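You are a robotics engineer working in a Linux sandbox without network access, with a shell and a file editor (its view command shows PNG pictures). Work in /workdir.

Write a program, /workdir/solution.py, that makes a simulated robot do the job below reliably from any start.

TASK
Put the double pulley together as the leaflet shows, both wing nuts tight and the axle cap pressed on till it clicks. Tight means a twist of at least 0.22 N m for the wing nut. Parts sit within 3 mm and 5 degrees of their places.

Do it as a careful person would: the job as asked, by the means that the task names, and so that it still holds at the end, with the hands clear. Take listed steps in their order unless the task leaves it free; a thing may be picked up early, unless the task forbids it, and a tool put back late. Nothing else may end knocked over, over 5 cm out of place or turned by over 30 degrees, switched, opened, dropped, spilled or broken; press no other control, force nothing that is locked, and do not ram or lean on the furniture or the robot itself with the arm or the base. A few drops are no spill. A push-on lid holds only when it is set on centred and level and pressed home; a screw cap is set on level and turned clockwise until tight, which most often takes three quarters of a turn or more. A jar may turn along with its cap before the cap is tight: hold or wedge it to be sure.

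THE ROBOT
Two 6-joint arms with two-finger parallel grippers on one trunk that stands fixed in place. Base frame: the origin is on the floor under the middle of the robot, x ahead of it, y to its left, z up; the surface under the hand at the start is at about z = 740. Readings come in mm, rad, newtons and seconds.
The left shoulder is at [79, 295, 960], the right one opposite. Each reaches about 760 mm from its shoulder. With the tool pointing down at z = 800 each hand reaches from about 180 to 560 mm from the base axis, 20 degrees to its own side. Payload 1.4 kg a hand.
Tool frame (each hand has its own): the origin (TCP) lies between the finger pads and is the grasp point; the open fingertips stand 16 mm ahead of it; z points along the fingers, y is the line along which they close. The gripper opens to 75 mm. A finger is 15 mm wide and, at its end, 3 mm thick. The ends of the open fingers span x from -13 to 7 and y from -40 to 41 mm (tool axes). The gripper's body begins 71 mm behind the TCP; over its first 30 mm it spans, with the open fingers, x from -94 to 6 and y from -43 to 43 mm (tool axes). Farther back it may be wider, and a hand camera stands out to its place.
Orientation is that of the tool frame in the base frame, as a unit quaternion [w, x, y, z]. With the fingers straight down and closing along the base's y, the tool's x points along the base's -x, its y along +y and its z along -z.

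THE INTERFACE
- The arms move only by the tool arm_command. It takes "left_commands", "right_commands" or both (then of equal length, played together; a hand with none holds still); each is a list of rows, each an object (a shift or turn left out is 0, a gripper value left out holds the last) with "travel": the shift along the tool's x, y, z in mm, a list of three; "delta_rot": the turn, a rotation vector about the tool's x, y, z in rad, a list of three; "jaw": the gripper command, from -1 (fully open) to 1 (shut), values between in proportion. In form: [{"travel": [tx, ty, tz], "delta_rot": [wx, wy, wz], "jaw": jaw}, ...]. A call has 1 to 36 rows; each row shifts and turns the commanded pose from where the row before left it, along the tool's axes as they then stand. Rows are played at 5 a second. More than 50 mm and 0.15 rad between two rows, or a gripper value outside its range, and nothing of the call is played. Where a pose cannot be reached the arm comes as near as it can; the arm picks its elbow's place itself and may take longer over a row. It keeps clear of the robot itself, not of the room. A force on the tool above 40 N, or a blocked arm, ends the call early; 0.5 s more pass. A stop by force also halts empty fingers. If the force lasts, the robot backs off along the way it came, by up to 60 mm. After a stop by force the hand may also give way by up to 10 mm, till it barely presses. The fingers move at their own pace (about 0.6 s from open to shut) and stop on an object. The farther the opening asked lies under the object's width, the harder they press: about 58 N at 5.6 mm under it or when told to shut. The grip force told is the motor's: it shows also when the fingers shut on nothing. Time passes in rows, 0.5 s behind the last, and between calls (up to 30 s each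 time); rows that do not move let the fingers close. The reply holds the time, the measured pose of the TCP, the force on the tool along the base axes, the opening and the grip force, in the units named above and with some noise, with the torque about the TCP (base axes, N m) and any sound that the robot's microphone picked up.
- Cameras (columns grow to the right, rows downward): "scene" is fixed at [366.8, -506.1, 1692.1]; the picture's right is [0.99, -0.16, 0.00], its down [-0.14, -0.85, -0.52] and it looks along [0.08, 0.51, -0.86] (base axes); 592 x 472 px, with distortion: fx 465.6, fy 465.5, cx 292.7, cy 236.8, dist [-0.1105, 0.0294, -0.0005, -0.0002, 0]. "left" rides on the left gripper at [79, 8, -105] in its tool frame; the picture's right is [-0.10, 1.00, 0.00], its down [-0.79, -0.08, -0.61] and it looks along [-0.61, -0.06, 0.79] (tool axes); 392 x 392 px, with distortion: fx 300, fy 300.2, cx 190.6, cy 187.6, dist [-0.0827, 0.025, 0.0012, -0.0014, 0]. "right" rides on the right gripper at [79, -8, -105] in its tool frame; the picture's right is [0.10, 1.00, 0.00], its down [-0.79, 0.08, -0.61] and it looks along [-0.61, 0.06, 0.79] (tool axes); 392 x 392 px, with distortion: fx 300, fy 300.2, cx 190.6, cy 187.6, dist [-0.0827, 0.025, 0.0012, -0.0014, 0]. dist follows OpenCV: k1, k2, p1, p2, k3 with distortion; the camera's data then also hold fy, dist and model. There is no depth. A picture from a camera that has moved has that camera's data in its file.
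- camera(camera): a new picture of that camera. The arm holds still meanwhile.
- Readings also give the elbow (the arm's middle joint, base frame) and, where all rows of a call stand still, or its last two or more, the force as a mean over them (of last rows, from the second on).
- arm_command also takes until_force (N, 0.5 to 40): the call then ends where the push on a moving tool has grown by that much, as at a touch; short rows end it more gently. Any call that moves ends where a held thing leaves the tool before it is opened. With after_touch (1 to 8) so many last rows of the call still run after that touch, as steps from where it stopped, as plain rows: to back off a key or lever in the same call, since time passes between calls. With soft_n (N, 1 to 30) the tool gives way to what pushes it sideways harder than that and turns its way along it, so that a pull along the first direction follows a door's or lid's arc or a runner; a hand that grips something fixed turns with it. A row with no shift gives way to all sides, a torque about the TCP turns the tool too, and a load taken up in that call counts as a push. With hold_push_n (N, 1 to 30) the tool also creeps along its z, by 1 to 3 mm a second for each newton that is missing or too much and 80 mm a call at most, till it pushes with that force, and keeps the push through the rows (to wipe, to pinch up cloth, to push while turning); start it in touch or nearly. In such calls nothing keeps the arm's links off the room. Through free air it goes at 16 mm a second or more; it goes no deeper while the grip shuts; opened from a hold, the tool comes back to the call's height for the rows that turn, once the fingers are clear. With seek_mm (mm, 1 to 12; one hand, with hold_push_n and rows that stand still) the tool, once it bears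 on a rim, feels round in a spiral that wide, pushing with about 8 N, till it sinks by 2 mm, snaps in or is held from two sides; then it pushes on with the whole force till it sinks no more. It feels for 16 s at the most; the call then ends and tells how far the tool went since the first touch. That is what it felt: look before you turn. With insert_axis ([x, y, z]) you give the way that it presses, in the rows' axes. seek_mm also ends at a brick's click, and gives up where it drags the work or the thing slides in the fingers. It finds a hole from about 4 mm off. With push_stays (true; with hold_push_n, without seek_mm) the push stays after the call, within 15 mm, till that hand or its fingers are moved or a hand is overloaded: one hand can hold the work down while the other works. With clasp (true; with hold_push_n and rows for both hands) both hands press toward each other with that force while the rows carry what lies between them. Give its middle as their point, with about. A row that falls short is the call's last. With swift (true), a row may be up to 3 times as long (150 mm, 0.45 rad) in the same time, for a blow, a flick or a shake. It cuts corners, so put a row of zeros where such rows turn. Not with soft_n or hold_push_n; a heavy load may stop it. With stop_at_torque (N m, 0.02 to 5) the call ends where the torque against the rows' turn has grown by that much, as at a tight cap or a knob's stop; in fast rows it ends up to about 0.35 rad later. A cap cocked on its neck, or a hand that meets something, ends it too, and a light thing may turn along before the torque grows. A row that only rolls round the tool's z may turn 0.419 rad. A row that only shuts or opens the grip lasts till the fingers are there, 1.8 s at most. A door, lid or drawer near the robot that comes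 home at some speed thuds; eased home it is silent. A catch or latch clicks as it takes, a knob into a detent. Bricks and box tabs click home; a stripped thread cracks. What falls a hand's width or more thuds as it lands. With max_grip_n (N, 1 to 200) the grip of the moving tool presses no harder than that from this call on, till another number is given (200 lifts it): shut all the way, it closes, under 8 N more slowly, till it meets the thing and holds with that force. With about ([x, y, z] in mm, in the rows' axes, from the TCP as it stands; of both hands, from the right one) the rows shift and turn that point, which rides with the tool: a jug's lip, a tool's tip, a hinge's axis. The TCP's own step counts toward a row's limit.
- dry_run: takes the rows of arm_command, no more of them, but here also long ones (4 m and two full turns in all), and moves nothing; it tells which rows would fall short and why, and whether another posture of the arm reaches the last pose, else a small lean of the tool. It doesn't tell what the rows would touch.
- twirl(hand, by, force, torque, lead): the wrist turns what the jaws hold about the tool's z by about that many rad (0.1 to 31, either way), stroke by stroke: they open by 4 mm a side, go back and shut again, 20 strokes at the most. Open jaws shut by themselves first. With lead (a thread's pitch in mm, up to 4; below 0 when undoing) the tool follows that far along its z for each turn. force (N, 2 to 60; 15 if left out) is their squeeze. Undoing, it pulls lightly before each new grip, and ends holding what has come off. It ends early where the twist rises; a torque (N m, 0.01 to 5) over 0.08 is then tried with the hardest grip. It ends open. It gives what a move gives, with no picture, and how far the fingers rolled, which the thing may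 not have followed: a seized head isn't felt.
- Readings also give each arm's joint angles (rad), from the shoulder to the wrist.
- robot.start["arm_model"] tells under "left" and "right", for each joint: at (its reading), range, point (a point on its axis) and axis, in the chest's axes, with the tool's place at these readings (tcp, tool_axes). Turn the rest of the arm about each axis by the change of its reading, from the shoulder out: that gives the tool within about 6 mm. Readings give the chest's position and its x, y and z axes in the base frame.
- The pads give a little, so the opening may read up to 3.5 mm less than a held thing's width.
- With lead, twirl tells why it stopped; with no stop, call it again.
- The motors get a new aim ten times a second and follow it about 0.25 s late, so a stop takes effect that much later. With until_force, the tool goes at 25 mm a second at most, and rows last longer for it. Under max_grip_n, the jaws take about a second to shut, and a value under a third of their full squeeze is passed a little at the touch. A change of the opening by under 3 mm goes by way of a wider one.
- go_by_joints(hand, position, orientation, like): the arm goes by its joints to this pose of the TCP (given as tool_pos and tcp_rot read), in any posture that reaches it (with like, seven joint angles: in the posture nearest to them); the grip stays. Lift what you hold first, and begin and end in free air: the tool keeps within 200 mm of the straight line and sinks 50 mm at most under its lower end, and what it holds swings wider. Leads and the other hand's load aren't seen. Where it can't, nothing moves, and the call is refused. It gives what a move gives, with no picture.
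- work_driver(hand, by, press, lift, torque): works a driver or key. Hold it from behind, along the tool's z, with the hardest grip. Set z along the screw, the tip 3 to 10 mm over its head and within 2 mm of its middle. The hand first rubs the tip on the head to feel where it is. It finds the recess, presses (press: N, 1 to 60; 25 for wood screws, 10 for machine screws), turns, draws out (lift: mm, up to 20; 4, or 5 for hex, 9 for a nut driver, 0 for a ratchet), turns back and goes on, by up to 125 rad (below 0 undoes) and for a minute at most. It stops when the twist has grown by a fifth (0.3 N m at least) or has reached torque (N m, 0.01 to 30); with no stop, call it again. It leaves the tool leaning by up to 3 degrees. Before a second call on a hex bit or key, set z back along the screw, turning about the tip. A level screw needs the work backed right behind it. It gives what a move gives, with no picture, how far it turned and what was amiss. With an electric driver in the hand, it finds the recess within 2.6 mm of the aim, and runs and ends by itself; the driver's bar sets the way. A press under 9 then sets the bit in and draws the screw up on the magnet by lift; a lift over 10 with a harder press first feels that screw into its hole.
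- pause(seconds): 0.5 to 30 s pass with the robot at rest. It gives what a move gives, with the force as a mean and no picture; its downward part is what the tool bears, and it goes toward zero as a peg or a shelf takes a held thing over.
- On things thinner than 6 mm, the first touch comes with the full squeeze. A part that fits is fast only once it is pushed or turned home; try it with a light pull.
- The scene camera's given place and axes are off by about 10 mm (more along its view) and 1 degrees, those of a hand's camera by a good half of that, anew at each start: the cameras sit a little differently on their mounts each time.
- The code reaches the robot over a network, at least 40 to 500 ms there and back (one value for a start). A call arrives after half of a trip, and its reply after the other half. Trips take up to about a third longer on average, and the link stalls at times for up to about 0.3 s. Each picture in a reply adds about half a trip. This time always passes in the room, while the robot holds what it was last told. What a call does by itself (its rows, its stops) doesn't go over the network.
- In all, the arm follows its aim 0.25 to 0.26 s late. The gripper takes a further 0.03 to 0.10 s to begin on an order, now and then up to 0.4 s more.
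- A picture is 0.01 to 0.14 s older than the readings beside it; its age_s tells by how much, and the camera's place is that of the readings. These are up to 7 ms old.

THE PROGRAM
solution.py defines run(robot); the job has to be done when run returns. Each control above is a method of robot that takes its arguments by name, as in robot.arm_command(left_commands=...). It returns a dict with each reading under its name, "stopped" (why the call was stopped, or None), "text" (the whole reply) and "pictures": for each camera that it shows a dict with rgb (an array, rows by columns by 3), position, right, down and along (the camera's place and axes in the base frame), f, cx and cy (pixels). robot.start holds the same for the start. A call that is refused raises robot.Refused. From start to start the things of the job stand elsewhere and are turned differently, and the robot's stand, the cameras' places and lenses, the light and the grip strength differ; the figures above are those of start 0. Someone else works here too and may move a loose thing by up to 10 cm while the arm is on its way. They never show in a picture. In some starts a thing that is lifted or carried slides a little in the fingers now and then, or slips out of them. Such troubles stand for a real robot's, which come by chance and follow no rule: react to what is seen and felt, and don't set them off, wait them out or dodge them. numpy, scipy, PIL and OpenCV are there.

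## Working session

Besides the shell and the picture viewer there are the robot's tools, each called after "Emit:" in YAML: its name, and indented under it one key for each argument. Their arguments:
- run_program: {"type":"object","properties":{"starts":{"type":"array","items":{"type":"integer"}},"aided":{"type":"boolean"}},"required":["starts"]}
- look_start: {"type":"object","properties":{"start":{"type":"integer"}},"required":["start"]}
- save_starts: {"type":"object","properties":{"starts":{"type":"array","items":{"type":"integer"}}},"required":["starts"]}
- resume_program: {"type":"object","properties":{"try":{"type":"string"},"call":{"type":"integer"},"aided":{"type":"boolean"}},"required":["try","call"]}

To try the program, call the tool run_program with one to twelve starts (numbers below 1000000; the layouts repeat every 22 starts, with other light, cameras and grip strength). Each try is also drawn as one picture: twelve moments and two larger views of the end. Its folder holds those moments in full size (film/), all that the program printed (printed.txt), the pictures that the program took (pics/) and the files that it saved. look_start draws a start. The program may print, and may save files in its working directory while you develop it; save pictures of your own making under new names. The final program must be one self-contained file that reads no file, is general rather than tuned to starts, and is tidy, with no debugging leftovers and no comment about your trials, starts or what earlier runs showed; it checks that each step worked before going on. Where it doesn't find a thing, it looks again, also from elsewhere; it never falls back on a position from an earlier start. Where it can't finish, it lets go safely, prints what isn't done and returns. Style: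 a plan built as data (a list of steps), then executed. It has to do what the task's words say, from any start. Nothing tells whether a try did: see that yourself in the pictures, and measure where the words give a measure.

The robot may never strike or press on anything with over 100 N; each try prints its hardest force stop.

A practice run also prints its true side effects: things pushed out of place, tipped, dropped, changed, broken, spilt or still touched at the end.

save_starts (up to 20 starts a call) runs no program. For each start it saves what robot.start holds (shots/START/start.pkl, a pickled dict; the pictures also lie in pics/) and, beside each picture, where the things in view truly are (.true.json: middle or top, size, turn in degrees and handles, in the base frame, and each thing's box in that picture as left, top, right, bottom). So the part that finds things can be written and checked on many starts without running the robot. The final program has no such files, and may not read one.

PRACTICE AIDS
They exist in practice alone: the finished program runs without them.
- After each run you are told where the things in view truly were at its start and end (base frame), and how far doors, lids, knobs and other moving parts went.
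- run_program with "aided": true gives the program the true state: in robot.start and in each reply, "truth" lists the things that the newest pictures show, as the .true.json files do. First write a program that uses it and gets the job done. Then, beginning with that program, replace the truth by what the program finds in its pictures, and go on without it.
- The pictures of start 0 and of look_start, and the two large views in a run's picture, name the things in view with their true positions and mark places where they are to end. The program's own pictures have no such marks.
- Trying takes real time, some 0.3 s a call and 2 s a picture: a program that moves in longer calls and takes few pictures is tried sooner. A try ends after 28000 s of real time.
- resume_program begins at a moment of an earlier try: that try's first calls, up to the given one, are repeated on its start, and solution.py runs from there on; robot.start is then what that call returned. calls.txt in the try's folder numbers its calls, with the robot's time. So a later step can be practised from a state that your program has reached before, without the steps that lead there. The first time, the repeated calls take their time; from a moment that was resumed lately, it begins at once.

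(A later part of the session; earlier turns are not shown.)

```bash
cd /workdir; cat src/a_geometry.py src/c_view.py src/cc_shapes.py
```

```text
"""Puts the double pulley together as its leaflet shows.

Both hands first survey the table. The survey finds the parts and also calibrates each
arm and its camera. The frame is then set where both hands reach it, and the steps of
PLAN (at the end of the file) are carried out, each one checked before the next.

Lengths are in mm, angles in rad, forces in N; places are in the robot's base frame.
"""
from collections import Counter
from dataclasses import dataclass, field, replace
from itertools import permutations, product

import cv2
import numpy as np
from scipy import ndimage, spatial
from scipy.spatial.transform import Rotation

DEG = np.pi / 180


class Trouble(Exception):
    """A step did not work out."""


class Slipped(Trouble):
    """A part has left the hand that held it."""


class Lost(Trouble):
    """A part is not where it was last seen."""


# --------------------------------------------------------------------------- geometry

UP = np.array([0.0, 0.0, 1.0])
FINGERS_DOWN = np.diag([-1.0, 1.0, -1.0])


def spin(axis, angle):
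    """Rotation matrix about base axis 0, 1 or 2, or a stack of them."""
    angle = np.asarray(angle, float)
    i, j, k = axis, (axis + 1) % 3, (axis + 2) % 3
    matrix = np.zeros(angle.shape + (3, 3))
    matrix[..., i, i] = 1
    matrix[..., j, j] = matrix[..., k, k] = np.cos(angle)
    matrix[..., k, j] = np.sin(angle)
    matrix[..., j, k] = -np.sin(angle)
    return matrix


def rotation(vector):
    return Rotation.from_rotvec(vector).as_matrix()


def rotation_vector(matrix):
    return Rotation.from_matrix(matrix).as_rotvec()


def direction(angle):
    """Level unit vector(s) at that angle from the x axis."""
    angle = np.asarray(angle, float)
    return np.stack([np.cos(angle), np.sin(angle), np.zeros_like(angle)], -1)


def bearing(vector):
    return np.arctan2(vector[1], vector[0])


def wrapped(angle, period=2 * np.pi):
    return (angle + period / 2) % period - period / 2


def apart(a, b):
    """Level distance between points."""
    return np.linalg.norm(np.asarray(a)[..., :2] - np.asarray(b)[..., :2], axis=-1)


def at_height(point, z):
    return np.array([point[0], point[1], z], float)


def attitude(heading, lean=0.0, toward=None):
    """Fingers down, the camera looking along heading, the fingertips leant toward a bearing."""
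    toward = heading if toward is None else toward
    return spin(2, toward) @ spin(1, -lean) @ spin(2, heading - toward) @ FINGERS_DOWN


class Pose:
    """A place p and axes R; pose @ pose chains two, pose(points) maps points."""

    def __init__(self, p, R=np.eye(3)):
        self.p, self.R = np.array(p, float), np.array(R, float)

    def __matmul__(self, other):
        return Pose(self.p + self.R @ other.p, self.R @ other.R)

    def __call__(self, points):
        return np.asarray(points, float) @ self.R.T + self.p

    def __add__(self, shift):
        return Pose(self.p + shift, self.R)

    def inverse(self):
        return Pose(-self.R.T @ self.p, self.R.T)

    @property
    def yaw(self):
        return bearing(self.R[:, 0])

    @property
    def heading(self):
        """Of a tool: the way that its camera looks."""
        return bearing(self.R[:, 1]) - np.pi / 2


def distinct(poses):
    """The poses without those that are much like an earlier one."""
    kept = []
    for pose in poses:
        if all(np.linalg.norm(pose.p - other.p) > 3 or abs(wrapped(pose.yaw - other.yaw)) > 3 * DEG for other in kept):
            kept.append(pose)
    return kept


def rectangle(half):
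    """Points all round a level rectangle about the origin."""
    corners = np.array([[1, 1], [-1, 1], [-1, -1], [1, -1], [1, 1]]) * half
    return np.array([np.interp(np.arange(0, 4, 1 / 80), range(5), column) for column in [*corners.T, np.zeros(5)]]).T


def least_squares(residuals, x, rounds=1, step=1e-3):
    """Gauss-Newton steps with a numerical Jacobian."""
    for _ in range(rounds):
        now = residuals(x)
        jacobian = np.array([residuals(x + d) - now for d in np.eye(len(x)) * step]).T / step
        x = x - np.linalg.solve(jacobian.T @ jacobian, jacobian.T @ now)
    return x


# --------------------------------------------------------------------------- pictures

class View:
    """A picture of a hand's camera, with the means to go between pixels and places."""

    def __init__(self, arm, picture, joints):
        self.arm, self.joints, self.opening = arm, joints, arm.opening
        self.rgb = np.asarray(picture["rgb"])
        self.focal = np.array([picture["f"], picture.get("fy", picture["f"])])
        self.centre = np.array([picture["cx"], picture["cy"]])
        self.distortion = np.array(picture.get("dist", np.zeros(5)), float)
        self.relocate()

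    def relocate(self):
        """Takes up the arm's present calibration."""
        self.tool = Pose(*self.arm.true_tool(self.joints))
        self.camera = self.tool @ self.arm.true_mount

    def pixels(self, points):
        seen = (np.asarray(points, float) - self.camera.p) @ self.camera.R
        x, y = np.moveaxis(np.clip(seen[..., :2] / np.maximum(seen[..., 2:], 1e-3), -1.5, 1.5), -1, 0)
        k1, k2, p1, p2, _ = self.distortion
        r = x * x + y * y
        radial = 1 + k1 * r + k2 * r * r
        return np.stack([x * radial + 2 * p1 * x * y + p2 * (r + 2 * x * x),
                         y * radial + 2 * p2 * x * y + p1 * (r + 2 * y * y)], -1) * self.focal + self.centre

    def sights(self, pixels):
        """Directions, in the camera's axes, in which these pixels look."""
        pixels = np.asarray(pixels, float)
        flat = cv2.undistortPoints(((pixels - self.centre) / self.focal).reshape(-1, 1, 2), np.eye(3), self.distortion)
        return np.c_[flat[:, 0], np.ones(len(flat))].reshape(pixels.shape[:-1] + (3,))

    def lift(self, pixels, z):
        """Where the lines of sight through these pixels meet the level z."""
        rays = self.sights(pixels) @ self.camera.R.T
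        return self.camera.p + rays * ((z - self.camera.p[2]) / rays[..., 2:])

    def sample(self, points):
        pixels = self.pixels(points).astype(np.float32)
        seen = cv2.remap(self.rgb.astype(np.float32), pixels.reshape(-1, pixels.shape[-2], 2), None,
                         cv2.INTER_CUBIC, borderMode=cv2.BORDER_REPLICATE)
        return seen.clip(0).reshape(pixels.shape[:-1] + (3,))

    def colours(self, points):
        """The picture's colours at these places, on a logarithmic scale that has the table's wood at zero."""
        return np.log(self.sample(points) + 8) - self.arm.wood

    def shows(self, points):
        """Whether places are in the picture and not behind the hand's own fingers."""
        pixels = self.pixels(points)
        inside = (pixels > 1).all(-1) & (pixels < np.array(self.rgb.shape[1::-1]) - 2).all(-1)
        eye = self.arm.true_mount.p
        x, y, z = np.moveaxis(self.tool.inverse()(points) - eye, -1, 0)
        x, z = np.minimum(x, -1e-3), np.maximum(z, 1e-3)
        enter = (7.5 - eye[0]) / x
        leave = np.minimum((TIP + 0.5 - eye[2]) / z, (eye[0] - eye[2] + 22) / (z - x))
        depth = TIP - eye[2] - enter * z
        thickness = 4.5 + np.maximum(0.25 * depth, 0.5 * depth - 4)
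        finger = ((enter < np.minimum(leave, 1)) & (np.abs(eye[1] + leave * y) > self.opening / 2 - 0.7)
                  & (np.abs(eye[1] + enter * y) < self.opening / 2 + thickness))
        return inside & ~finger & (depth < 72)

    def steepness(self, points):
        """Sine of the angle at which the camera looks down on places, and their distance."""
        ray = self.camera.p - points
        distance = np.linalg.norm(ray, axis=-1)
        return ray[..., 2] / distance, distance


def level_grid(centre, half, step=1.0):
    """Places on a level square; rows go along y, columns along x."""
    offsets = np.arange(-half, half + step / 2, step)
    return centre + np.stack([*np.meshgrid(offsets, offsets), np.zeros((len(offsets),) * 2)], -1)


def wood_colour(views):
    """The table's colour in one camera's pictures."""
    colours = np.log(np.concatenate([view.rgb[:230:4, ::4].reshape(-1, 3) for view in views]) + 8.0)
    warmth = colours[:, 0] - colours[:, 2]
    low, high = np.percentile(warmth, [50, 80])
    return np.median(colours[(warmth >= low) & (warmth <= high)], 0)


def tones(colours):
    """Brightness, greyness, redness and yellowness of colours; all are zero for the wood."""
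    red, green, blue = np.moveaxis(colours, -1, 0)
    return colours.mean(-1), blue - red, red - green, green - blue


def blend(views, points):
    """The colours at places, taken mostly from the views that see them steeply and from near."""
    total, weights = np.zeros(points.shape), np.full(points.shape[:-1], 1e-12)
    for view in views:
        steep, distance = view.steepness(points)
        weight = (200 * steep ** 3 / distance) ** 2 * view.shows(points)
        if weight.any():
            total += weight[..., None] * view.colours(points)
            weights += weight
    return total / weights[..., None]


# --------------------------------------------------------------------------- the parts' shapes

TABLE, TRAY_FLOOR, TRAY_RIM, RAILS = 740.0, 744.0, 754.0, 758.0
TRAY_HALF = np.array([120.0, 130.0])
BORE, POST, POST_SPACING = 4.15, 4.0, 50.0        # radii of the holes and the posts
POST_TOP = {-1: 52.0, 0: 48.0, 1: 52.0}
GOOD_FIT, SURE_FIT = 0.33, 0.45                   # strengths of outlines that may be there, and that surely are
KIT = {"spacer": 4, "wheel": 2, "eye plate": 1, "cheek plate": 1, "wing nut": 2, "cap": 1}


class Solid:
    """An upright prism over the hull of circles (x, radius) on the x axis, or such a hole."""

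    def __init__(self, circles, bottom, top, hole=False):
        self.circles, self.bottom, self.top, self.hole = np.array(circles, float), bottom, top, hole
        x, radius = self.circles.T
        ways = direction(np.linspace(0, 2 * np.pi, 361))
        outermost = np.argmax(ways[:, :1] * x + radius, 1)
        rim = ways * radius[outermost, None] + np.outer(x[outermost], [1, 0, 0])
        along = np.r_[0, np.cumsum(np.linalg.norm(np.diff(rim, axis=0), axis=1))]
        stops = np.linspace(0, along[-1], int(4 * np.sqrt(along[-1])), endpoint=False)
        self.points = np.array([np.interp(stops, along, column) for column in rim.T]).T
        self.normals = direction(np.interp(stops, along, np.linspace(0, 2 * np.pi, 361)))

    def moved(self, x, z, reverse=False):
        return Solid(self.circles * [-1 if reverse else 1, 1] + [x, 0], self.bottom + z, self.top + z, self.hole)

    def edges(self, eye):
        """Points and level normals of the outline that is seen from the eye."""
        if self.hole:
            return self.points + (self.top + 0.01) * UP, self.normals
        facing = np.sum(self.normals * (eye - self.points), 1) > 0
        points = [self.points + self.top * UP, self.points[facing] + self.bottom * UP]
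        normals = [self.normals, self.normals[facing]]
        heights = np.arange(self.bottom + 2, self.top - 1, 2.0)
        for index in np.flatnonzero(facing != np.roll(facing, 1)):
            points.append(self.points[index] + np.outer(heights, UP))
            normals.append(np.tile(self.normals[index], (len(heights), 1)))
        return np.concatenate(points), np.concatenate(normals)

    def hides(self, points, eye):
        hidden = np.zeros(len(points), bool)
        for z in [] if self.hole else np.linspace(self.bottom, self.top, 2 + int(self.top - self.bottom) // 4):
            crossing = points + (eye - points) * (z - points[:, 2:]) / (eye[2] - points[:, 2:])
            outside = crossing @ self.normals.T - np.sum(self.points * self.normals, 1)
            hidden |= (z >= points[:, 2]) & (outside.max(1) < -0.3)
        return hidden


def disc(radius, bottom, top, x=0.0, hole=False):
    return Solid([(x, radius)], bottom, top, hole)


PLATE = Solid([(-POST_SPACING, 14), (0, 29.5), (POST_SPACING, 14)], 0, 4)
PLATE_HOLES = [disc(BORE, 0, 4, post * POST_SPACING, hole=True) for post in (-1, 0, 1)]
SHAPES = {
    "frame": [PLATE] + [disc(POST, 4, top - 0.6, post * POST_SPACING) for post, top in POST_TOP.items()],
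    "cheek plate": [PLATE, *PLATE_HOLES],
    "eye plate": [PLATE, *PLATE_HOLES, disc(14, 0, 4, 74), disc(7.3, 0, 4, 74, hole=True),
                  disc(21, 0, 4, -82), disc(13, 0, 4, -82, hole=True)],
    "spacer": [disc(8, 0, 14), disc(BORE, 0, 14, hole=True)],
    "wheel": [disc(26, 0, 13), disc(BORE, 0, 13, hole=True)],
    "wing nut": [disc(7.9, 0, 11), disc(4, 0, 11, hole=True),
                 Solid([(-17, 1.7), (-10, 1.7)], 10, 19), Solid([(10, 1.7), (17, 1.7)], 10, 19)],
    "cap": [disc(9, 0, 12)],
}


@dataclass(eq=False)
class Part:
    kind: str
    pose: Pose = None           # of the middle of its underside
    fitted: list = field(default_factory=list)      # solids of the parts that were put on it
    merit: float = 0.0          # how surely it was recognised

    @property
    def solids(self):
        return SHAPES[self.kind] + self.fitted

    def outline(self):
        return self.pose(np.concatenate([solid.points + solid.top * UP for solid in self.solids]))

    def covers(self, place, margin=0.0):
        hull = cv2.convexHull(self.outline()[:, :2].astype(np.float32))
        return cv2.pointPolygonTest(hull, (float(place[0]), float(place[1])), True) > -margin


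@dataclass
class Tray:
    pose: Pose                  # of its middle, at the height of its rim

    def rim(self):
        return self.pose(np.r_[rectangle(TRAY_HALF), rectangle(TRAY_HALF - 4)])

    def holds(self, points):
        return (np.abs(self.pose.inverse()(points)[..., :2]) < TRAY_HALF).all(-1)


def visible_edges(view, solids, pose, covers):
    """The edges of solids at a pose that a view shows; covers are other (solids, pose) in the way."""
    eye = pose.inverse()(view.camera.p)
    edges = [solid.edges(eye) for solid in solids]
    points = pose(np.concatenate([points for points, _ in edges]))
    normals = np.concatenate([normals for _, normals in edges]) @ pose.R.T
    seen = view.shows(points)
    for others, other_pose in [(solids, pose), *covers]:
        to_other = other_pose.inverse()
        for solid in others:
            seen[seen] = ~solid.hides(to_other(points[seen]), to_other(view.camera.p))
    return points[seen], normals[seen]


def edge_strength(view, points, normals, offsets):
    """How much of an edge the picture has at each offset across each edge point, from 0 to 1."""
    colours = view.sample(points[:, None] + normals[:, None] * offsets[:, None])
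    blur = 0.3 / (offsets[1] - offsets[0])
    slope = np.linalg.norm(ndimage.gaussian_filter1d(colours, blur, axis=1, order=1), axis=-1) * blur
    slope /= ndimage.gaussian_filter1d(colours.mean(-1), 5 * blur, axis=1) + 25
    return slope / (ndimage.maximum_filter1d(slope, int(12 * blur), axis=1) + 0.04)


def fit_outline(views, solids, pose, reach=4.0, turn=0.0, rise=0.0, covers=()):
    """Slides, turns and raises a shape till its edges lie on those of the views.

    reach is how far it may slide, or a pair: along and across the way that the camera looks.
    Returns the pose and the mean strength of the edges there.
    """
    axes = spin(2, views[0].tool.heading)
    size = max(np.abs(solid.points).max() for solid in solids)
    middle = pose(UP * max(solid.top for solid in solids) / 2)
    ray = (views[0].camera.p - middle) / (views[0].camera.p - middle)[2]
    step, span = 0.1, 1.5 * np.max(reach) + size * turn + 3
    offsets = np.arange(-span, span, step)
    strengths, effects = [np.zeros((1, len(offsets)))], [np.zeros((1, 4))]
    for view in views:
        points, normals = visible_edges(view, solids, pose, covers)
        if len(points):
            strengths.append(edge_strength(view, points, normals, offsets))
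            sight = (view.camera.p - points) / (view.camera.p - points)[:, 2:]
            effects.append(np.c_[normals @ axes[:, :2], np.cross(points - pose.p, normals)[:, 2] / size,
                                 np.sum(normals * (ray - sight), 1)])
    strengths, effects = np.concatenate(strengths), np.concatenate(effects)
    limits, best = np.r_[np.broadcast_to(reach, 2), turn * size, rise], np.zeros(4)
    rows = np.arange(len(effects))
    for pitch, extent in (([0.5, 0.5, 0.6, 1.5], limits), ([0.2, 0.2, 0.2, 0.5], [0.6, 0.6, 0.6, 1.5]),
                          ([0.05, 0.05, 0.07, 0.2], [0.2, 0.2, 0.21, 0.6])):
        ranges = [np.arange(-round(e / p), round(e / p) + 1) * p * (limit > 0) for p, e, limit in zip(pitch, extent, limits)]
        trials = best + np.stack(np.meshgrid(*map(np.unique, ranges)), -1).reshape(-1, 4)
        trials[:, 3] = trials[:, 3].clip(-rise, rise)
        scores = np.concatenate([
            strengths[rows, np.rint((part @ effects.T + span) / step).astype(int).clip(0, len(offsets) - 1)].mean(1)
            for part in np.array_split(trials, len(trials) // 2000 + 1)])
        best = trials[np.argmax(scores)]
    return Pose(pose.p + axes[:, :2] @ best[:2] + best[3] * ray, spin(2, best[2] / size) @ pose.R), scores.max()
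```

```bash
cd /workdir; cat src/d_find.py src/e_calibrate.py; ls dev; cat dev/mk.sh dev/full.py dev/show.sh
```

```text
# --------------------------------------------------------------------------- finding things

BORE_LEVEL = 756.0              # about the height of the holes of parts that lie about
TABLE_EDGE = 212.0              # nearer than this stands the robot itself
AROUND = direction(np.arange(32) * np.pi / 16)


def survey_grid(view):
    """A level grid over what a view sees of the table, and where on it the view is good."""
    grid = level_grid(at_height(view.lift([view.centre[0], 110], BORE_LEVEL), BORE_LEVEL), 260)
    steep, distance = view.steepness(grid)
    return grid, view.shows(grid) & (steep > 0.45) & (distance < 400)


def ring_offsets(radius, count=12):
    return np.round(radius * direction(np.arange(count) * 2 * np.pi / count)[:, 1::-1]).astype(int)


def peaks(score, least, spacing=9):
    return map(tuple, np.argwhere((score == ndimage.maximum_filter(score, spacing)) & (score > least)))


def centre_bore(view, place):
    """Centres on a dark hole. Gives its place, its radius and how far from round it is."""
    radii = np.arange(1.5, 6.6, 0.1)
    shape = np.c_[AROUND[:, :2], np.ones(len(AROUND))]
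    place, spoke = np.array(place, float), np.arange(len(AROUND))
    for _ in range(4):
        light = np.exp(view.colours(place + AROUND[:, None] * radii[:, None]).max(-1))
        half = (light[:, :8].mean() + light[:, 38:48].mean(1)) / 2
        index = np.argmax(light > half[:, None], 1).clip(1)
        before, after = light[spoke, index - 1], light[spoke, index]
        edge = radii[index - 1] + 0.1 * np.clip((half - before) / (after - before + 1e-6), 0, 1)
        fit = np.linalg.lstsq(shape, edge, rcond=None)[0]
        place[:2] += fit[:2]
    return place, fit[2], np.std(edge - shape @ fit)


def bore_kind(view, place):
    """The kind of part that a hole belongs to, told by the colours on rings round it."""
    light, grey, red, yellow = tones(view.colours(place + AROUND * np.array([6.3, 10, 12, 20, 32])[:, None, None]))
    step = np.median(light[1]) - np.median(light[0])
    if np.median(red[:2] - yellow[:2].clip(0)) > 0.2:
        return "cheek plate"
    if np.ptp(np.percentile(light[1], [15, 85])) < 0.35:
        if np.percentile(light[3], 25) > np.percentile(light[4], 75) + 0.12 and step > -0.05:
            return "wheel"
        if abs(step) < 0.1 and np.median(yellow[0]) < 0.1:
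            return "eye plate"
    return "spacer" if np.percentile(yellow[:3], 94) > 0.17 else "wing nut"


@dataclass
class Sighting:
    """A part's hole in one view."""
    view: View
    kind: str
    pixel: np.ndarray

    def place(self, z=BORE_LEVEL):
        return self.view.lift(self.pixel, z)


def bores_in(view):
    grid, good = survey_grid(view)
    light = view.colours(grid).max(-1)
    sharp = cv2.GaussianBlur(light, (0, 0), 0.7)
    rim = np.min([np.roll(sharp, offset, (0, 1)) for offset in ring_offsets(6)], 0)
    score = (rim - cv2.GaussianBlur(light, (0, 0), 1.2)) * ndimage.binary_erosion(good, iterations=7)
    found = []
    for at in peaks(score, 0.35):
        place, radius, unround = centre_bore(view, grid[at])
        if unround < 0.35 and 2.9 < radius < 5.1:
            found.append(Sighting(view, bore_kind(view, place), view.pixels(place)))
    return found


def groups_of(sightings, gate):
    """Sorts sightings into groups whose lines of sight meet in one hole."""
    groups, tracks = [], []
    for sighting in sorted(sightings, key=lambda s: s.view.steepness(s.place())[1]):
        track = sighting.place(np.arange(748.0, 765.0, 2.0)[:, None])
        distances = [apart(track, others).mean(0).min() for others in tracks]
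        if min(distances, default=gate) < gate:
            groups[np.argmin(distances)].append(sighting)
            tracks[np.argmin(distances)].append(track)
        else:
            groups.append([sighting])
            tracks.append([track])
    return groups


def kind_of(group):
    return max((sighting.kind for sighting in group), key=[sighting.kind for sighting in group].count)


def place_of(group, z=BORE_LEVEL):
    places = [sighting.place(z) for sighting in group]
    return np.average(places, 0, [sighting.view.steepness(place)[1] ** -4 for sighting, place in zip(group, places)])


class TableMap:
    """The table from above, put together from the views of a survey, and the things on it."""

    STEP = 2.0

    def __init__(self, views):
        self.views = views
        x, y = np.meshgrid(np.arange(170, 800, self.STEP), np.arange(-640, 641, self.STEP), indexing="ij")
        self.grid = np.stack([x, y, np.full(x.shape, TABLE + 7)], -1)
        self.light, self.grey, self.red, self.yellow = tones(cv2.GaussianBlur(blend(views, self.grid), (0, 0), 0.7))
        self.trays = self.find_trays()

    def patches(self, mask, width, smallest, largest):
        """The places of each patch of a mask that is that wide, and of an area between two bounds."""
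        brush = cv2.getStructuringElement(cv2.MORPH_ELLIPSE, (int(width / self.STEP) | 1,) * 2)
        labels, count = ndimage.label(cv2.morphologyEx(ndimage.binary_fill_holes(mask).astype(np.uint8), cv2.MORPH_OPEN, brush))
        patches = [self.grid[labels == label] for label in range(1, count + 1)]
        return [patch for patch in patches if smallest < len(patch) * self.STEP ** 2 < largest]

    def find_trays(self):
        trays = []
        for patch in self.patches(self.grey > 0.3, 80, 0.8 * 4 * TRAY_HALF.prod(), 1.4 * 4 * TRAY_HALF.prod()):
            middle, size, angle = cv2.minAreaRect(patch[:, :2].astype(np.float32))
            guess = Pose(at_height(middle, TRAY_RIM), spin(2, (angle + 90 * (size[0] > size[1])) * DEG))
            if max(size) < 2 * TRAY_HALF.max() + 60:
                trays.append(self.fit_tray(guess))
        return trays

    def fit_tray(self, guess):
        """Shifts and turns a tray till it is greyest just inside its rim and least so just outside."""
        inside, outside = (np.concatenate([rectangle(TRAY_HALF + sign * gap) for gap in (1, 4, 8)]) for sign in (-1, 1))

        def contrast(pose):
            cells = (pose(np.array([inside, outside])) - self.grid[0, 0])[..., :2] / self.STEP
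            grey = ndimage.map_coordinates(self.grey, cells.transpose(2, 0, 1), order=1).clip(0.1, 0.5)
            return np.mean(grey[0] - grey[1])

        guess = max((guess, guess @ Pose(np.zeros(3), spin(2, np.pi / 2))), key=contrast)
        for pitch in (6, 3, 1.5, 0.7):
            guess = max((Pose(guess.p + [x, y, 0], spin(2, turn / 130) @ guess.R)
                         for x, y, turn in product(np.arange(-2, 3) * pitch, repeat=3)), key=contrast)
        return Tray(guess)

    def floor(self, place):
        return TRAY_FLOOR if any(tray.holds(place) for tray in self.trays) else TABLE

    def rest(self, kind, place):
        """The height at which a part lies when it is laid out."""
        floor = self.floor(place)
        return RAILS if "plate" in kind and floor > TABLE else floor

    def best_fit(self, part, guesses, reach=3.0, turn=0.0, credit=0.0):
        """The part at the guess that fits the nearest views best, in a list that is empty if none fits."""
        fits = [(None, 0.0)]
        for guess in guesses:
            outline = replace(part, pose=guess).outline()
            worth = np.array([np.divide(*view.steepness(guess.p)) * view.shows(outline).mean() ** 2 for view in self.views])
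            views = [self.views[index] for index in np.argsort(-worth)[:3] if worth[index] >= 0.8 * worth.max()]
            fits.append(fit_outline(views, part.solids, guess, reach, turn))
        pose, strength = max(fits, key=lambda fit: fit[1])
        return [replace(part, pose=pose, merit=strength + credit)] if strength > GOOD_FIT else []

    def plate_guesses(self, groups):
        for z in (TABLE, RAILS):
            for a, b in permutations([place_of(group, z + 4) for group in groups], 2):
                for first, second in ((-1, 0), (0, 1), (-1, 1)):
                    if abs(apart(a, b) - (second - first) * POST_SPACING) < 4:
                        middle = a - first * (b - a) / (second - first)
                        yield Pose(at_height(middle, max(z, self.floor(middle))), spin(2, bearing(b - a)))

    def bored_parts(self):
        """The parts that lie with their holes up."""
        groups, parts = groups_of([sighting for view in self.views for sighting in bores_in(view)], 8), []
        for kind in ("eye plate", "cheek plate"):
            guesses = distinct(self.plate_guesses([group for group in groups if kind_of(group) == kind]))
            parts += self.best_fit(Part(kind), guesses, turn=2 * DEG, credit=0.2)
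        for group in sorted(groups, key=len, reverse=True):
            kind, floor = kind_of(group), self.floor(place_of(group))
            place = at_height(place_of(group, floor + SHAPES[kind][0].top), floor)
            if "plate" not in kind and not any(part.covers(place, 4) for part in parts):
                turns = np.arange(0, 180, 12 if kind == "wing nut" else 180) * DEG
                parts += self.best_fit(Part(kind), [Pose(place, spin(2, turn)) for turn in turns],
                                       reach=2.0, credit=0.05 * min(len(group), 4))
        return parts

    def pulley_guesses(self, others):
        for patch in self.patches((self.red > 0.25) | (self.grey > 0.3), 16, 2500, 15000):
            middle = patch.mean(0)
            along = np.linalg.svd(patch - middle, full_matrices=False)[2][0]
            if not any(part.covers(middle) for part in others):
                yield from (Pose(at_height(middle, TABLE), spin(2, bearing(way))) for way in (along, -along))

    def caps(self, others):
        """What looks like the cap: dark round spots that are neither coloured nor on other parts."""
        around = np.percentile([np.roll(self.light, offset, (0, 1)) for offset in ring_offsets(18 / self.STEP)], 30, axis=0)
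        darkness = (around - cv2.GaussianBlur(self.light, (0, 0), 2)) * (self.yellow < 0.1) * (self.red < 0.1)
        found = []
        for at in peaks(darkness, 0.5):
            spot = at_height(self.grid[at], self.floor(self.grid[at]))
            if spot[0] > TABLE_EDGE and not any(part.covers(spot, 6) for part in others):
                shaded = any(part.covers(spot, 25) for part in others if "plate" in part.kind)
                found += self.best_fit(Part("cap"), [Pose(spot)], 4, credit=0.5 * min(darkness[at] - 0.7, 0.5) - 0.2 * shaded)
        return found

    def parts(self, pulley):
        """The pulley as it stands so far, if it is found, and all loose parts."""
        loose = self.bored_parts()
        found = self.best_fit(pulley, [pulley.pose] if pulley.pose else [], 5, 4 * DEG)
        found = found or self.best_fit(pulley, self.pulley_guesses(loose), 8, 8 * DEG)
        loose = [part for part in loose if not any(whole.covers(part.pose.p) for whole in found)]
        return found, loose + self.caps(found + loose)


# --------------------------------------------------------------------------- calibration

SWING_PLAY = 0.1 * DEG          # backlash of the first joint, which the readings do not show


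def fingertip_sights(views):
    """The directions in which a camera sees its hand's two open fingertips."""
    light = np.percentile([view.rgb.mean(2) for view in views], 75, axis=0).astype(np.float32)
    view, found = views[0], []
    for guess in view.pixels(view.tool(OPEN_TIPS)):
        left, top = (guess - [35, 40]).astype(int)
        patch = cv2.resize(light[top:top + 95, left:left + 70], None, fx=4, fy=4, interpolation=cv2.INTER_CUBIC)
        labels, _ = ndimage.label(patch < (np.percentile(patch, 5) + np.median(patch[:60])) / 2)
        rows, columns = np.nonzero(labels == np.bincount(labels[-1][labels[-1] > 0]).argmax())
        end = rows[12]
        found.append([left + (columns[rows < end + 8].mean() - 1.5) / 4, top + (end - 1.5) / 4])
    return view.sights(found)


def misses(points, sights):
    """Picture errors, in pixels, of points that are given in a camera's axes."""
    return 300 * (points[:, :2] / points[:, 2:] - sights[:, :2])


def calibrate_camera(arm, tips):
    def residuals(scores):
        arm.set_errors(scores)
        return np.r_[scores, misses(arm.true_mount.inverse()(OPEN_TIPS), tips).ravel() / 0.3]
    arm.set_errors(least_squares(residuals, arm.scores, rounds=3))


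def calibrate_wrist(arm, sightings):
    """Tries zero points for the wrist's joints, and keeps those at which the views agree best."""
    joints = np.array([s.view.joints for s in sightings])
    rays = np.array([s.view.sights(s.pixel) for s in sightings]) @ arm.true_mount.R.T
    kinds = np.array([s.kind for s in sightings])

    def agreement(wrist):
        arm.set_errors(np.r_[arm.scores[:3], wrist, arm.scores[6:]])
        place, axes = arm.true_tool(joints)
        eye, ray = place + axes @ arm.true_mount.p, np.einsum("nij,nj->ni", axes, rays)
        spots = eye + ray * (BORE_LEVEL - eye[:, 2:]) / ray[:, 2:]
        return np.sum(np.exp(-(apart(spots[:, None], spots) / 10) ** 2) * (kinds[:, None] == kinds))

    steps = np.linspace(-2.5, 2.5, 13)
    agreement(max(np.stack(np.meshgrid(steps, steps, steps), -1).reshape(-1, 3), key=agreement))


def adjust(arms, tips, groups, heights):
    """Bundle adjustment of both arms' errors and of the places of the groups of sightings.

    heights holds an expected height and its spread for each group. Returns the places.
    """
    views = list({id(s.view): s.view for group in groups for s in group}.values())
    expected, spread = np.array(heights).T
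    data = []
    for arm in arms:
        own = [(index, s) for index, group in enumerate(groups) for s in group if s.view.arm is arm]
        data.append((arm, np.array([index for index, _ in own], int),
                     np.array([views.index(s.view) for _, s in own], int),
                     np.array([s.view.joints for _, s in own]).reshape(-1, 6),
                     np.array([s.view.sights(s.pixel) for _, s in own]).reshape(-1, 3)))
    cuts = np.cumsum([ERROR_COUNT, ERROR_COUNT, len(views)])

    def errors(x):
        *scores, play, places = np.split(x, cuts)
        seen, others = [], [*scores, play, (places[2::3] - expected) / spread]
        for own_scores, (arm, thing, view, joints, sights) in zip(scores, data):
            arm.set_errors(own_scores)
            tool, axes = arm.true_tool(joints + np.outer(play[view], [SWING_PLAY, 0, 0, 0, 0, 0]))
            to_camera = arm.true_mount.inverse()
            seen.append(misses(to_camera(np.einsum("ni,nij->nj", places.reshape(-1, 3)[thing] - tool, axes)), sights))
            others.append(misses(to_camera(OPEN_TIPS), tips[arm.name]).ravel() / 0.3)
        return np.concatenate(seen), np.concatenate(others)

    def residuals(x):
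        seen, others = errors(x)
        return np.r_[(seen * weights[:, None]).ravel(), others]

    x = np.r_[arms[0].scores, arms[1].scores, np.zeros(len(views)),
              np.ravel([np.median([s.place(z) for s in group], 0) for group, z in zip(groups, expected)])]
    for scale in (12, 6, 3, 1.5, 1, 1):
        weights = 2 / np.hypot(1, np.linalg.norm(errors(x)[0], axis=1) / scale)
        x = least_squares(residuals, x)
    errors(x)
    return x[cuts[-1]:].reshape(-1, 3)


def calibrate(arms, views):
    """Works out both arms' errors from the holes that the views of a survey show."""

    def sightings(arms):
        for view in views:
            view.relocate()
        return [sighting for view in views if view.arm in arms for sighting in bores_in(view)]

    tips = {}
    for arm in arms:
        own = [view for view in views if view.arm is arm]
        arm.wood, tips[arm.name] = wood_colour(own), fingertip_sights(own)
        calibrate_camera(arm, tips[arm.name])
        calibrate_wrist(arm, sightings([arm]))
    for gate in (20, 8):
        groups = groups_of(sightings(arms), gate)
        adjust(arms, tips, groups, [(BORE_LEVEL, 4.0)] * len(groups))
    groups = [group for group in groups_of(sightings(arms), 6) if len(group) > 1]
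    table = TableMap(views)
    adjust(arms, tips, groups, [(table.rest(kind_of(group), place_of(group)) + SHAPES[kind_of(group)][0].top, 0.6)
                                for group in groups])
    for view in views:
        view.relocate()
base0.py
c1.py
c2.py
c3.py
c4.py
c5.py
c6.py
cap1.py
cases.py
cov.py
cov2.py
dims.py
e1.py
e2.py
e3.py
e4.py
f1.py
f2.py
full.py
g1.py
g2.py
g3.py
g4.py
h1.py
h2.py
h3.py
hooks.py
k1.py
k2.py
lay.py
ld.py
m.py
mk.sh
mont.py
n1.py
n2.py
n3.py
n4.py
n5.py
p1.py
plates.py
q1.py
r1.py
s1.py
s10.py
s2.py
s3.py
s4.py
s5.py
s6.py
s7.py
s8.py
s9.py
show.sh
sum.py
t1.py
t2.py
t3.py
t4.py
taps.py
txt.py
vis0.py
wrap.py
x1.py
x2.py
x3.py
x4.py
x5.py
x6.py
x7.py
x8.py
x9.py
xbase.py
z1.py
z2.py
#!/bin/bash
cd /workdir
cat src/*.py dev/wrap.py dev/hooks.py $1 > solution.py; python -m pyflakes solution.py 2>/dev/null | grep -v "imported but unused\|redefinition"; python -m py_compile solution.py
_run=run
def run(robot):
    global ROBOT
    ROBOT=Logged(robot); _run(ROBOT)
show () 
{ 
    awk -v a=$2 -v b=$3 '{n=substr($1,2)+0} n>=a&&n<=b' runs/${R:-018}_start$1/trace.txt | sed -E 's/ +/ /g; s/ [0-9]+s\]/]/' | cut -c1-${4:-130}
}
```

```bash
cd /workdir; cat dev/wrap.py dev/hooks.py dev/x9.py; cat dev/ld.py; cat dev/sum.py dev/txt.py; python dev/sum.py 019 | cut -c1-200
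```

```text
# ---- development wrapper
import pickle, time, os, sys, traceback
np.set_printoptions(precision=2, suppress=True, linewidth=220)
class Logged:
    def __init__(s, robot):
        s.r = robot; s.start = robot.start; s.Refused = robot.Refused; s.n = 0
        s.f = open('log.pkl', 'wb'); pickle.dump(('start', None, robot.start), s.f); s.truth = robot.start.get('truth'); s.time = 0
    def __getattr__(s, name):
        def call(**k):
            r = getattr(s.r, name)(**k); s.n += 1; s.truth = r.get('truth', s.truth); s.time = r.get('time', s.time)
            pickle.dump((name, k, r), s.f); s.f.flush(); return r
        return call

START=int(os.getcwd().split('start')[-1].split('_')[0])
KIND={'pulley frame':'frame','brass spacer':'spacer','pulley wheel':'wheel','axle cap':'cap','wing nut':'wing nut','eye plate':'eye plate','cheek plate':'cheek plate'}
TRACE=open('trace.txt','w'); ROBOT=None
def tr(*a): print(f'[{ROBOT.n} {ROBOT.time:.0f}s]',*a,file=TRACE,flush=True)
def truepose(t):
    p=Pose(at_height(t['centre'],t['foot_top_z'][0]),spin(2,t['yaw']*DEG))
    return p@Pose([7.5,0,0]) if t['name']=='eye plate' else p
def _overlay(v,solids,pose,covers,name,k=2):
    im=cv2.resize(v.rgb,None,fx=k,fy=k,interpolation=cv2.INTER_CUBIC); P,N=visible_edges(v,solids,pose,covers)
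    for u in (v.pixels(P)+.5)*k-.5: cv2.circle(im,(int(u[0]*16),int(u[1]*16)),14,(0,255,0),-1,cv2.LINE_AA,4)
    cv2.imwrite(name+'.jpg',im[:,:,::-1],[1,85])
_fit=fit_outline; os.makedirs('ov',exist_ok=True)
def fit_outline(views,solids,pose,reach=4.0,turn=0.0,rise=0.0,covers=()):
    p,s=_fit(views,solids,pose,reach,turn,rise,covers)
    if reach==0.6: tr('   sits s=%.2f'%s); _overlay(views[0],solids,p,covers,f'ov/{ROBOT.n:04d}_sits')
    return p,s
def _log(view,part,p0,p,s,covers,tag):
    tr('   fit',part.kind,p.p,'%.1f'%np.degrees(p.yaw),'d',p.p-p0.p,'%.1f'%np.degrees(wrapped(p.yaw-p0.yaw)),'s=%.2f'%s,tag)
    _overlay(view,part.solids,p,covers,f'ov/{ROBOT.n:04d}_{part.kind.replace(" ","")}')
_bo=best_outline
def best_outline(view,part,guesses,reach,rise=0.0,covers=()):
    p,s=_bo(view,part,guesses,reach,rise,covers)
    if reach!=4: _log(view,part,guesses[len(guesses)//2],p,s,covers,{2:'WIDE'}.get(reach,''))
    return p,s
_play=Arm.play
def _p(a,aims,opening=None,**o):
    try: return _play(a,aims,opening,**o)
    finally:
        r=a.reply; P=a.pose
        tr('     ',a.name[0],[f.name for f in traceback.extract_stack(limit=8) if f.name not in('move','shift','go','g','set_jaws','_p')][-1],len(aims),P.p,'h%.1f'%np.degrees(P.heading),'lag',a.read_pose().p-a.aim.p,'F',a.force,'Mz',r[a.name+'_moment'][2],'w',a.opening,(r['stopped'] or '')[:110],[l[:200] for l in r['text'].split('\n') if 'reach' in l or 'heard' in l] or '')
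Arm.play=_p
def traced(cls,*names):
    for n in names:
        def w(f=getattr(cls,n),n=n):
            def g(s,*a,**k):
                tr(n,*[x.kind if isinstance(x,Part) else f'{x.arm.name} held {x.held.p} lean {np.degrees(np.arccos(-x.held.R[2,2])):.0f} cost {x.cost:.2f}' if isinstance(x,Grasp) else x for x in a if not isinstance(x,(Pose,View,Arm)) and not callable(x)])
                return f(s,*a,**k)
            return g
        setattr(cls,n,w())
def _pp(p): return (p.kind,p.pose.p,p.pose.R,[(x.circles,x.bottom,x.top,x.hole) for x in p.fitted],p.merit)
def save(job,name):
    d=dict(name=name,parts=[_pp(p) for p in [job.pulley]+job.loose if p.pose],trays=[(t.pose.p,t.pose.R) for t in job.trays],arms=[(a.scores,a.aim.p,a.aim.R,a.reading_bias,a.parked,a.wood) for a in job.arms],wanted=dict(job.wanted),seat=job.seat and (job.seat.p,job.seat.R),duds=job.duds,surveys=job.surveys)
    pickle.dump(d,open(f'ck_{ROBOT.n}.pkl','wb')); tr('CHECKPOINT',name)
def load(job,path):
    d=pickle.load(open(glob.glob('/workdir/runs/'+path)[0],'rb'))
    job.pulley,*job.loose=[Part(k,Pose(p,R),[Solid(*x) for x in f],*(m or [0.7])) for k,p,R,f,*m in d['parts']]; job.trays=[Tray(Pose(p,R)) for p,R in d['trays']]; job.surveys=d.get('surveys',1)
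    job.wanted=Counter(d.get('wanted',KIT)); job.duds=d.get('duds',[]); job.seat=d.get('seat') and Pose(*d['seat'])
    for a,(sc,p,R,b,pk,w) in zip(job.arms,d['arms']): a.set_errors(sc); a.aim=Pose(p,R); a.reading_bias=b; a.parked=pk; a.wood=w
import glob
traced(Handling,'pick_up','put_down','line_up','find_post','slide_down','free_hands')
traced(Assembly,'hold_ring','wring')
def tt(): tr('TRUTH',[(t['name'][:9],t['centre'][:2],t['yaw'],t['foot_top_z']) for t in ROBOT.truth or [] if apart(t['centre'],WORK_SPOT)<100])
_sn=Assembly.see_nut
def see_nut(s,a,p):
    r=_sn(s,a,p); tr('NUT',r and (r[0],round(np.degrees(r[1])))); tt(); return r
Assembly.see_nut=see_nut
_sv=Handling.survey
def survey(s):
    try: _sv(s)
    finally:
        tr('SURVEY',*[f'{p.kind} {p.pose.p.round().astype(int)} {np.degrees(p.pose.yaw):.0f} m{p.merit:.2f};' for p in [s.pulley]+s.loose if p.pose]); save(s,'survey')
Handling.survey=survey
_co=carry_out; T0=time.time()
def carry_out(job,step):
    tr('STEP',step.text); ok=_co(job,step); tt(); save(job,f'{step.text} {ok} real {time.time()-T0:.0f}'); return ok
_print=print
def print(*a,**k):
    _print(*a,**k)
    if 'file' not in k: tr('PRINT',*a); tt()
def run(robot):
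    global ROBOT
    ROBOT=robot=Logged(robot); job=Assembly(robot); load(job,'013_start4/ck_356.pkl'); job.choose('cap').pose=Pose([402,-154,744])
    for step in PLAN[9:]:
        if not carry_out(job,step): break
    for a in job.arms: a.park()
import sys,glob,pickle,json,os
sys.path.insert(0,'/workdir/dev')
for _f in sorted(glob.glob('/workdir/src/*.py')): exec(compile(open(_f).read(),_f,'exec'))
from mont import montage
np.set_printoptions(precision=2,suppress=True,linewidth=220)
def readlog(run):
    L=[]
    with open(f'/workdir/runs/{run}/log.pkl','rb') as f:
        while True:
            try: L.append(pickle.load(f))
            except EOFError: return L
class Fake:
    def __init__(s,start): s.start=start
    def camera(s,camera): return s.next
def loadviews(run):
    L=readlog(run); r=Fake(L[0][2]); arms={n:Arm(r,n) for n in('left','right')}; V=[]; truth=list(L[0][2].get('truth',[]))
    for i,(n,k,x) in enumerate(L[1:]):
        for t in x.get('truth',[]):
            if not any(u['name']==t['name'] and u['centre']==t['centre'] for u in truth): truth.append(t)
        if n=='camera':
            if k['camera']=='scene': continue
            r.next=x; v=arms[k['camera']].look(); v.call=i+1; v.truth=x.get('truth'); V.append(v)
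        elif 'left_tool_pos' in x:
            for a in arms.values(): a.reply=x
    for a in arms.values():
        W=[v for v in V if v.arm is a]
        if W: a.wood=wood_colour(W)
    return arms,V,truth
def marks(truth):
    M=[]
    for t in truth:
        c=np.array(t['centre']); foot,top=t['foot_top_z']; u=direction(t['yaw']*DEG); n=t['name']
        if n=='brass spacer': M.append(('spacer',at_height(c,top)))
        if n=='pulley wheel': M.append(('wheel',at_height(c,top)))
        if n=='wing nut': M.append(('nut',at_height(c,foot+11)))
        if n=='axle cap': M.append(('cap',at_height(c,top)))
        if n=='cheek plate': M+=[('cheek',at_height(c+s*u,top)) for s in(-50,0,50)]
        if n=='eye plate': M+=[('eye',at_height(c+(s+7.5)*u,top)) for s in(-50,0,50)]+[('ring',at_height(c+81.5*u,top))]
    return M
RUNS=[os.path.basename(p) for p in sorted(glob.glob('/workdir/runs/007_*'))]
def calibrated(run):
    arms,V,truth=loadviews(run); sc,off=pickle.load(open('/workdir/tmp/scores.pkl','rb'))[run]
    for a,s in zip(arms.values(),sc): a.set_errors(s)
    for v in V: v.relocate()
    return arms,V,truth
def rgbat(v,P): return v.sample(P)
def overlay(v,solids,pose,covers=(),k=3,pad=14,col=(0,255,0)):
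    P,N=visible_edges(v,solids,pose,covers); uv=v.pixels(P); lo=np.maximum(uv.min(0)-pad,0).astype(int); hi=np.minimum(uv.max(0)+pad,392).astype(int)
    im=cv2.resize(v.rgb[lo[1]:hi[1],lo[0]:hi[0]],None,fx=k,fy=k,interpolation=cv2.INTER_CUBIC)
    for u in (uv-lo+.5)*k-.5: cv2.circle(im,(int(u[0]*16),int(u[1]*16)),14,col,-1,cv2.LINE_AA,4)
    return im
KIND={'pulley frame':'frame','brass spacer':'spacer','pulley wheel':'wheel','axle cap':'cap','wing nut':'wing nut','eye plate':'eye plate','cheek plate':'cheek plate'}
def truepose(t):
    p=Pose(at_height(t['centre'],t['foot_top_z'][0]),spin(2,t['yaw']*DEG))
    return p@Pose([7.5,0,0]) if t['name']=='eye plate' else p
def caseview(c):
    r=Fake(c['reply']); a=Arm(r,c['arm']); a.set_errors(c['scores']); a.wood=c['wood']; r.next={'pictures':{c['arm']:c['pic']}}; return a.look()
def loadjob(path):
    run=path.split('/')[0]; L=readlog(run); job=Assembly(Fake(L[0][2])); d=pickle.load(open('/workdir/runs/'+path,'rb'))
    job.pulley,*job.loose=[Part(k,Pose(p,R),[Solid(*x) for x in f],m) for k,p,R,f,m in d['parts']]; job.trays=[Tray(Pose(p,R)) for p,R in d['trays']]
    for a,(sc,p,R,b,pk,w) in zip(job.arms,d['arms']): a.set_errors(sc); a.wood=w
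    return job
import sys,glob,re
for d in sorted(glob.glob(f'/workdir/runs/{sys.argv[1]}_*'),key=lambda d:int(d.split('start')[-1])):
    T=open(d+'/trace.txt').read().split('\n'); taps=[]; real=''
    for l in T:
        if '] find_post' in l: taps.append(0)
        if '] line_up' in l and taps: taps[-1]+=1
        m=re.search(r'real (\d+)',l); real=m.group(1) if m else real
    print('==',d.split('/')[-1],T[-2][:14],'real',real,'taps',*taps,'| heard',*[re.sub(r".*heard: ([a-z, ]+).*",r'\1',l) for l in T if 'heard' in l])
    for l in T:
        if 'PRINT' in l: print('   ',l[:210].replace('PRINT ',''))
    p=open(d+'/printed.txt').read()
    if 'Traceback' in p: print(p[-500:])
exec(open('/workdir/dev/ld.py').read())
L=readlog(sys.argv[1])
for i in map(int,sys.argv[2:]):
    r=L[i][2]; print(i,L[i][0],{k:r.get(k) for k in ('left_tool_pos','right_tool_pos','left_force','right_force','left_moment','right_moment')}); print('    ',[l[:330] for l in r['text'].split('\n') if not any(l.startswith(k) for k in ('left_','right_','chest','time','truth'))][:3])
== 019_start0 [1010 1542s] T real 2135 taps 1 1 1 3 1 | heard
    [112 193s] Trying to put a lower spacer on the first post: the spacer is not where it was.
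    [276 455s] Trying to put a lower spacer on the second post: the spacer is not where it was.
    [377 611s] Trying to put a lower spacer on the second post: the fingers did not close on the spacer.
    [638 1008s] Trying to put an upper spacer on the second post: the fingers did not close on the spacer.
    [731 1134s] Trying to put an upper spacer on the second post: the spacer is out of reach.
    [823 1266s] Trying to put an upper spacer on the second post: the spacer is out of reach.
    [915 1396s] Trying to put an upper spacer on the second post: the spacer is out of reach.
    [1007 1526s] Trying to put an upper spacer on the second post: the spacer is out of reach.
    [1010 1542s] Not done: put an upper spacer on the second post; put the upper wheel on the axle; lay the cheek plate on; start a wing nut on the first post; start a wing nut on the second post; tig
== 019_start2 [630 1045s] TR real 2384 taps 1 4 1 1 1 1 1 3 1 2 1 | heard snap
    [630 1045s] The pulley is put together, its wing nuts are tight and its cap has clicked.
== 019_start7 [1069 1698s] T real 3375 taps 1 1 1 1 2 1 1 14 3 4 1 | heard snap
    [338 534s] Trying to put the upper wheel on the axle: no wheel is to be seen.
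    [431 659s] Trying to put the upper wheel on the axle: no wheel is to be seen.
    [523 792s] Trying to put the upper wheel on the axle: no wheel is to be seen.
    [1069 1698s] The pulley is put together, its wing nuts are tight and its cap has clicked.
== 019_start9 [674 1351s] TR real 3005 taps 1 1 1 8 1 1 1 1 1 2 1 | heard snap
    [674 1351s] The pulley is put together, its wing nuts are tight and its cap has clicked.
== 019_start15 [1028 1700s] T real 3526 taps 2 1 1 1 1 1 1 2 1 3 1 | heard snap
    [265 419s] Trying to put an upper spacer on the first post: the spacer does not go down its post.
    [639 1097s] Trying to tighten the second wing nut: the fingers did not close on the wing nut.
    [747 1268s] Trying to tighten the second wing nut: the fingers did not close on the wing nut.
    [855 1438s] Trying to tighten the second wing nut: it slipped out of the right hand.
    [1028 1700s] The pulley is put together, its wing nuts are tight and its cap has clicked.
== 019_start16 [599 1074s] TR real 2579 taps 1 1 1 2 1 2 1 1 1 1 1 | heard snap
    [599 1074s] The pulley is put together, its wing nuts are tight and its cap has clicked.
== 019_start18 [1158 1841s] T real 3327 taps 4 1 2 1 1 1 1 6 1 1 | heard
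    [340 505s] Trying to put an upper spacer on the first post: the spacer does not go down its post.
    [722 1146s] Trying to tighten the second wing nut: the right arm refused a move: row 2 steps farther than a row can; nothing moved.
    [829 1313s] Trying to tighten the second wing nut: the right arm refused a move: row 2 steps farther than a row can; nothing moved.
    [936 1480s] Trying to tighten the second wing nut: the right arm refused a move: row 2 steps farther than a row can; nothing moved.
    [1043 1645s] Trying to tighten the second wing nut: the right arm refused a move: row 2 steps farther than a row can; nothing moved.
    [1150 1819s] Trying to tighten the second wing nut: the right arm refused a move: row 2 steps farther than a row can; nothing moved.
    [1158 1841s] Not done: tighten the second wing nut; set the cap on the axle; press the cap till it clicks.
== 019_start19 [684 1360s] TR real 2838 taps 2 1 1 2 5 1 1 3 1 1 1 | heard snap
    [684 1360s] The pulley is put together, its wing nuts are tight and its cap has clicked.
== 019_start20 [600 1019s] TR real 1510 taps 1 1 1 0 0 1 | heard
    [196 341s] Trying to lay the eye plate on: it slipped out of the left hand.
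    [297 506s] Trying to lay the eye plate on: it slipped out of the left hand.
    [405 680s] Trying to lay the eye plate on: it slipped out of the right hand.
    [501 838s] Trying to lay the eye plate on: no eye plate is to be seen.
    [596 1002s] Trying to lay the eye plate on: the frame is not where it was.
    [600 1019s] Not done: lay the eye plate on; put an upper spacer on the first post; put an upper spacer on the second post; put the upper wheel on the axle; lay the cheek plate on; start a wing nut
== 019_start21 [635 1099s] TR real 2687 taps 1 1 2 1 2 4 5 2 1 1 1 | heard snap
    [635 1099s] The pulley is put together, its wing nuts are tight and its cap has clicked.
== 019_start26 [986 1520s] TR real 3259 taps 2 1 3 1 1 1 1 3 5 1 2 | heard snap
    [559 850s] Trying to tighten the first wing nut: the fingers did not close on the wing nut.
    [744 1189s] Trying to set the cap on the axle: no cap is to be seen.
    [846 1330s] Trying to set the cap on the axle: it slipped out of the right hand.
    [986 1520s] The pulley is put together, its wing nuts are tight and its cap has clicked.
== 019_start34 [1482 2176s] T real 4129 taps 1 2 2 14 14 14 1 1 1 1 2 1 1 2 | heard snap
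    [100 165s] Trying to stand the frame between the arms: it slipped out of the left hand.
    [491 676s] Trying to lay the eye plate on: the eye plate does not go onto its post.
    [728 978s] Trying to lay the eye plate on: the eye plate does not go onto its post.
    [965 1279s] Trying to lay the eye plate on: the eye plate does not go onto its post.
    [1482 2176s] The pulley is put together, its wing nuts are tight and its cap has clicked.
```

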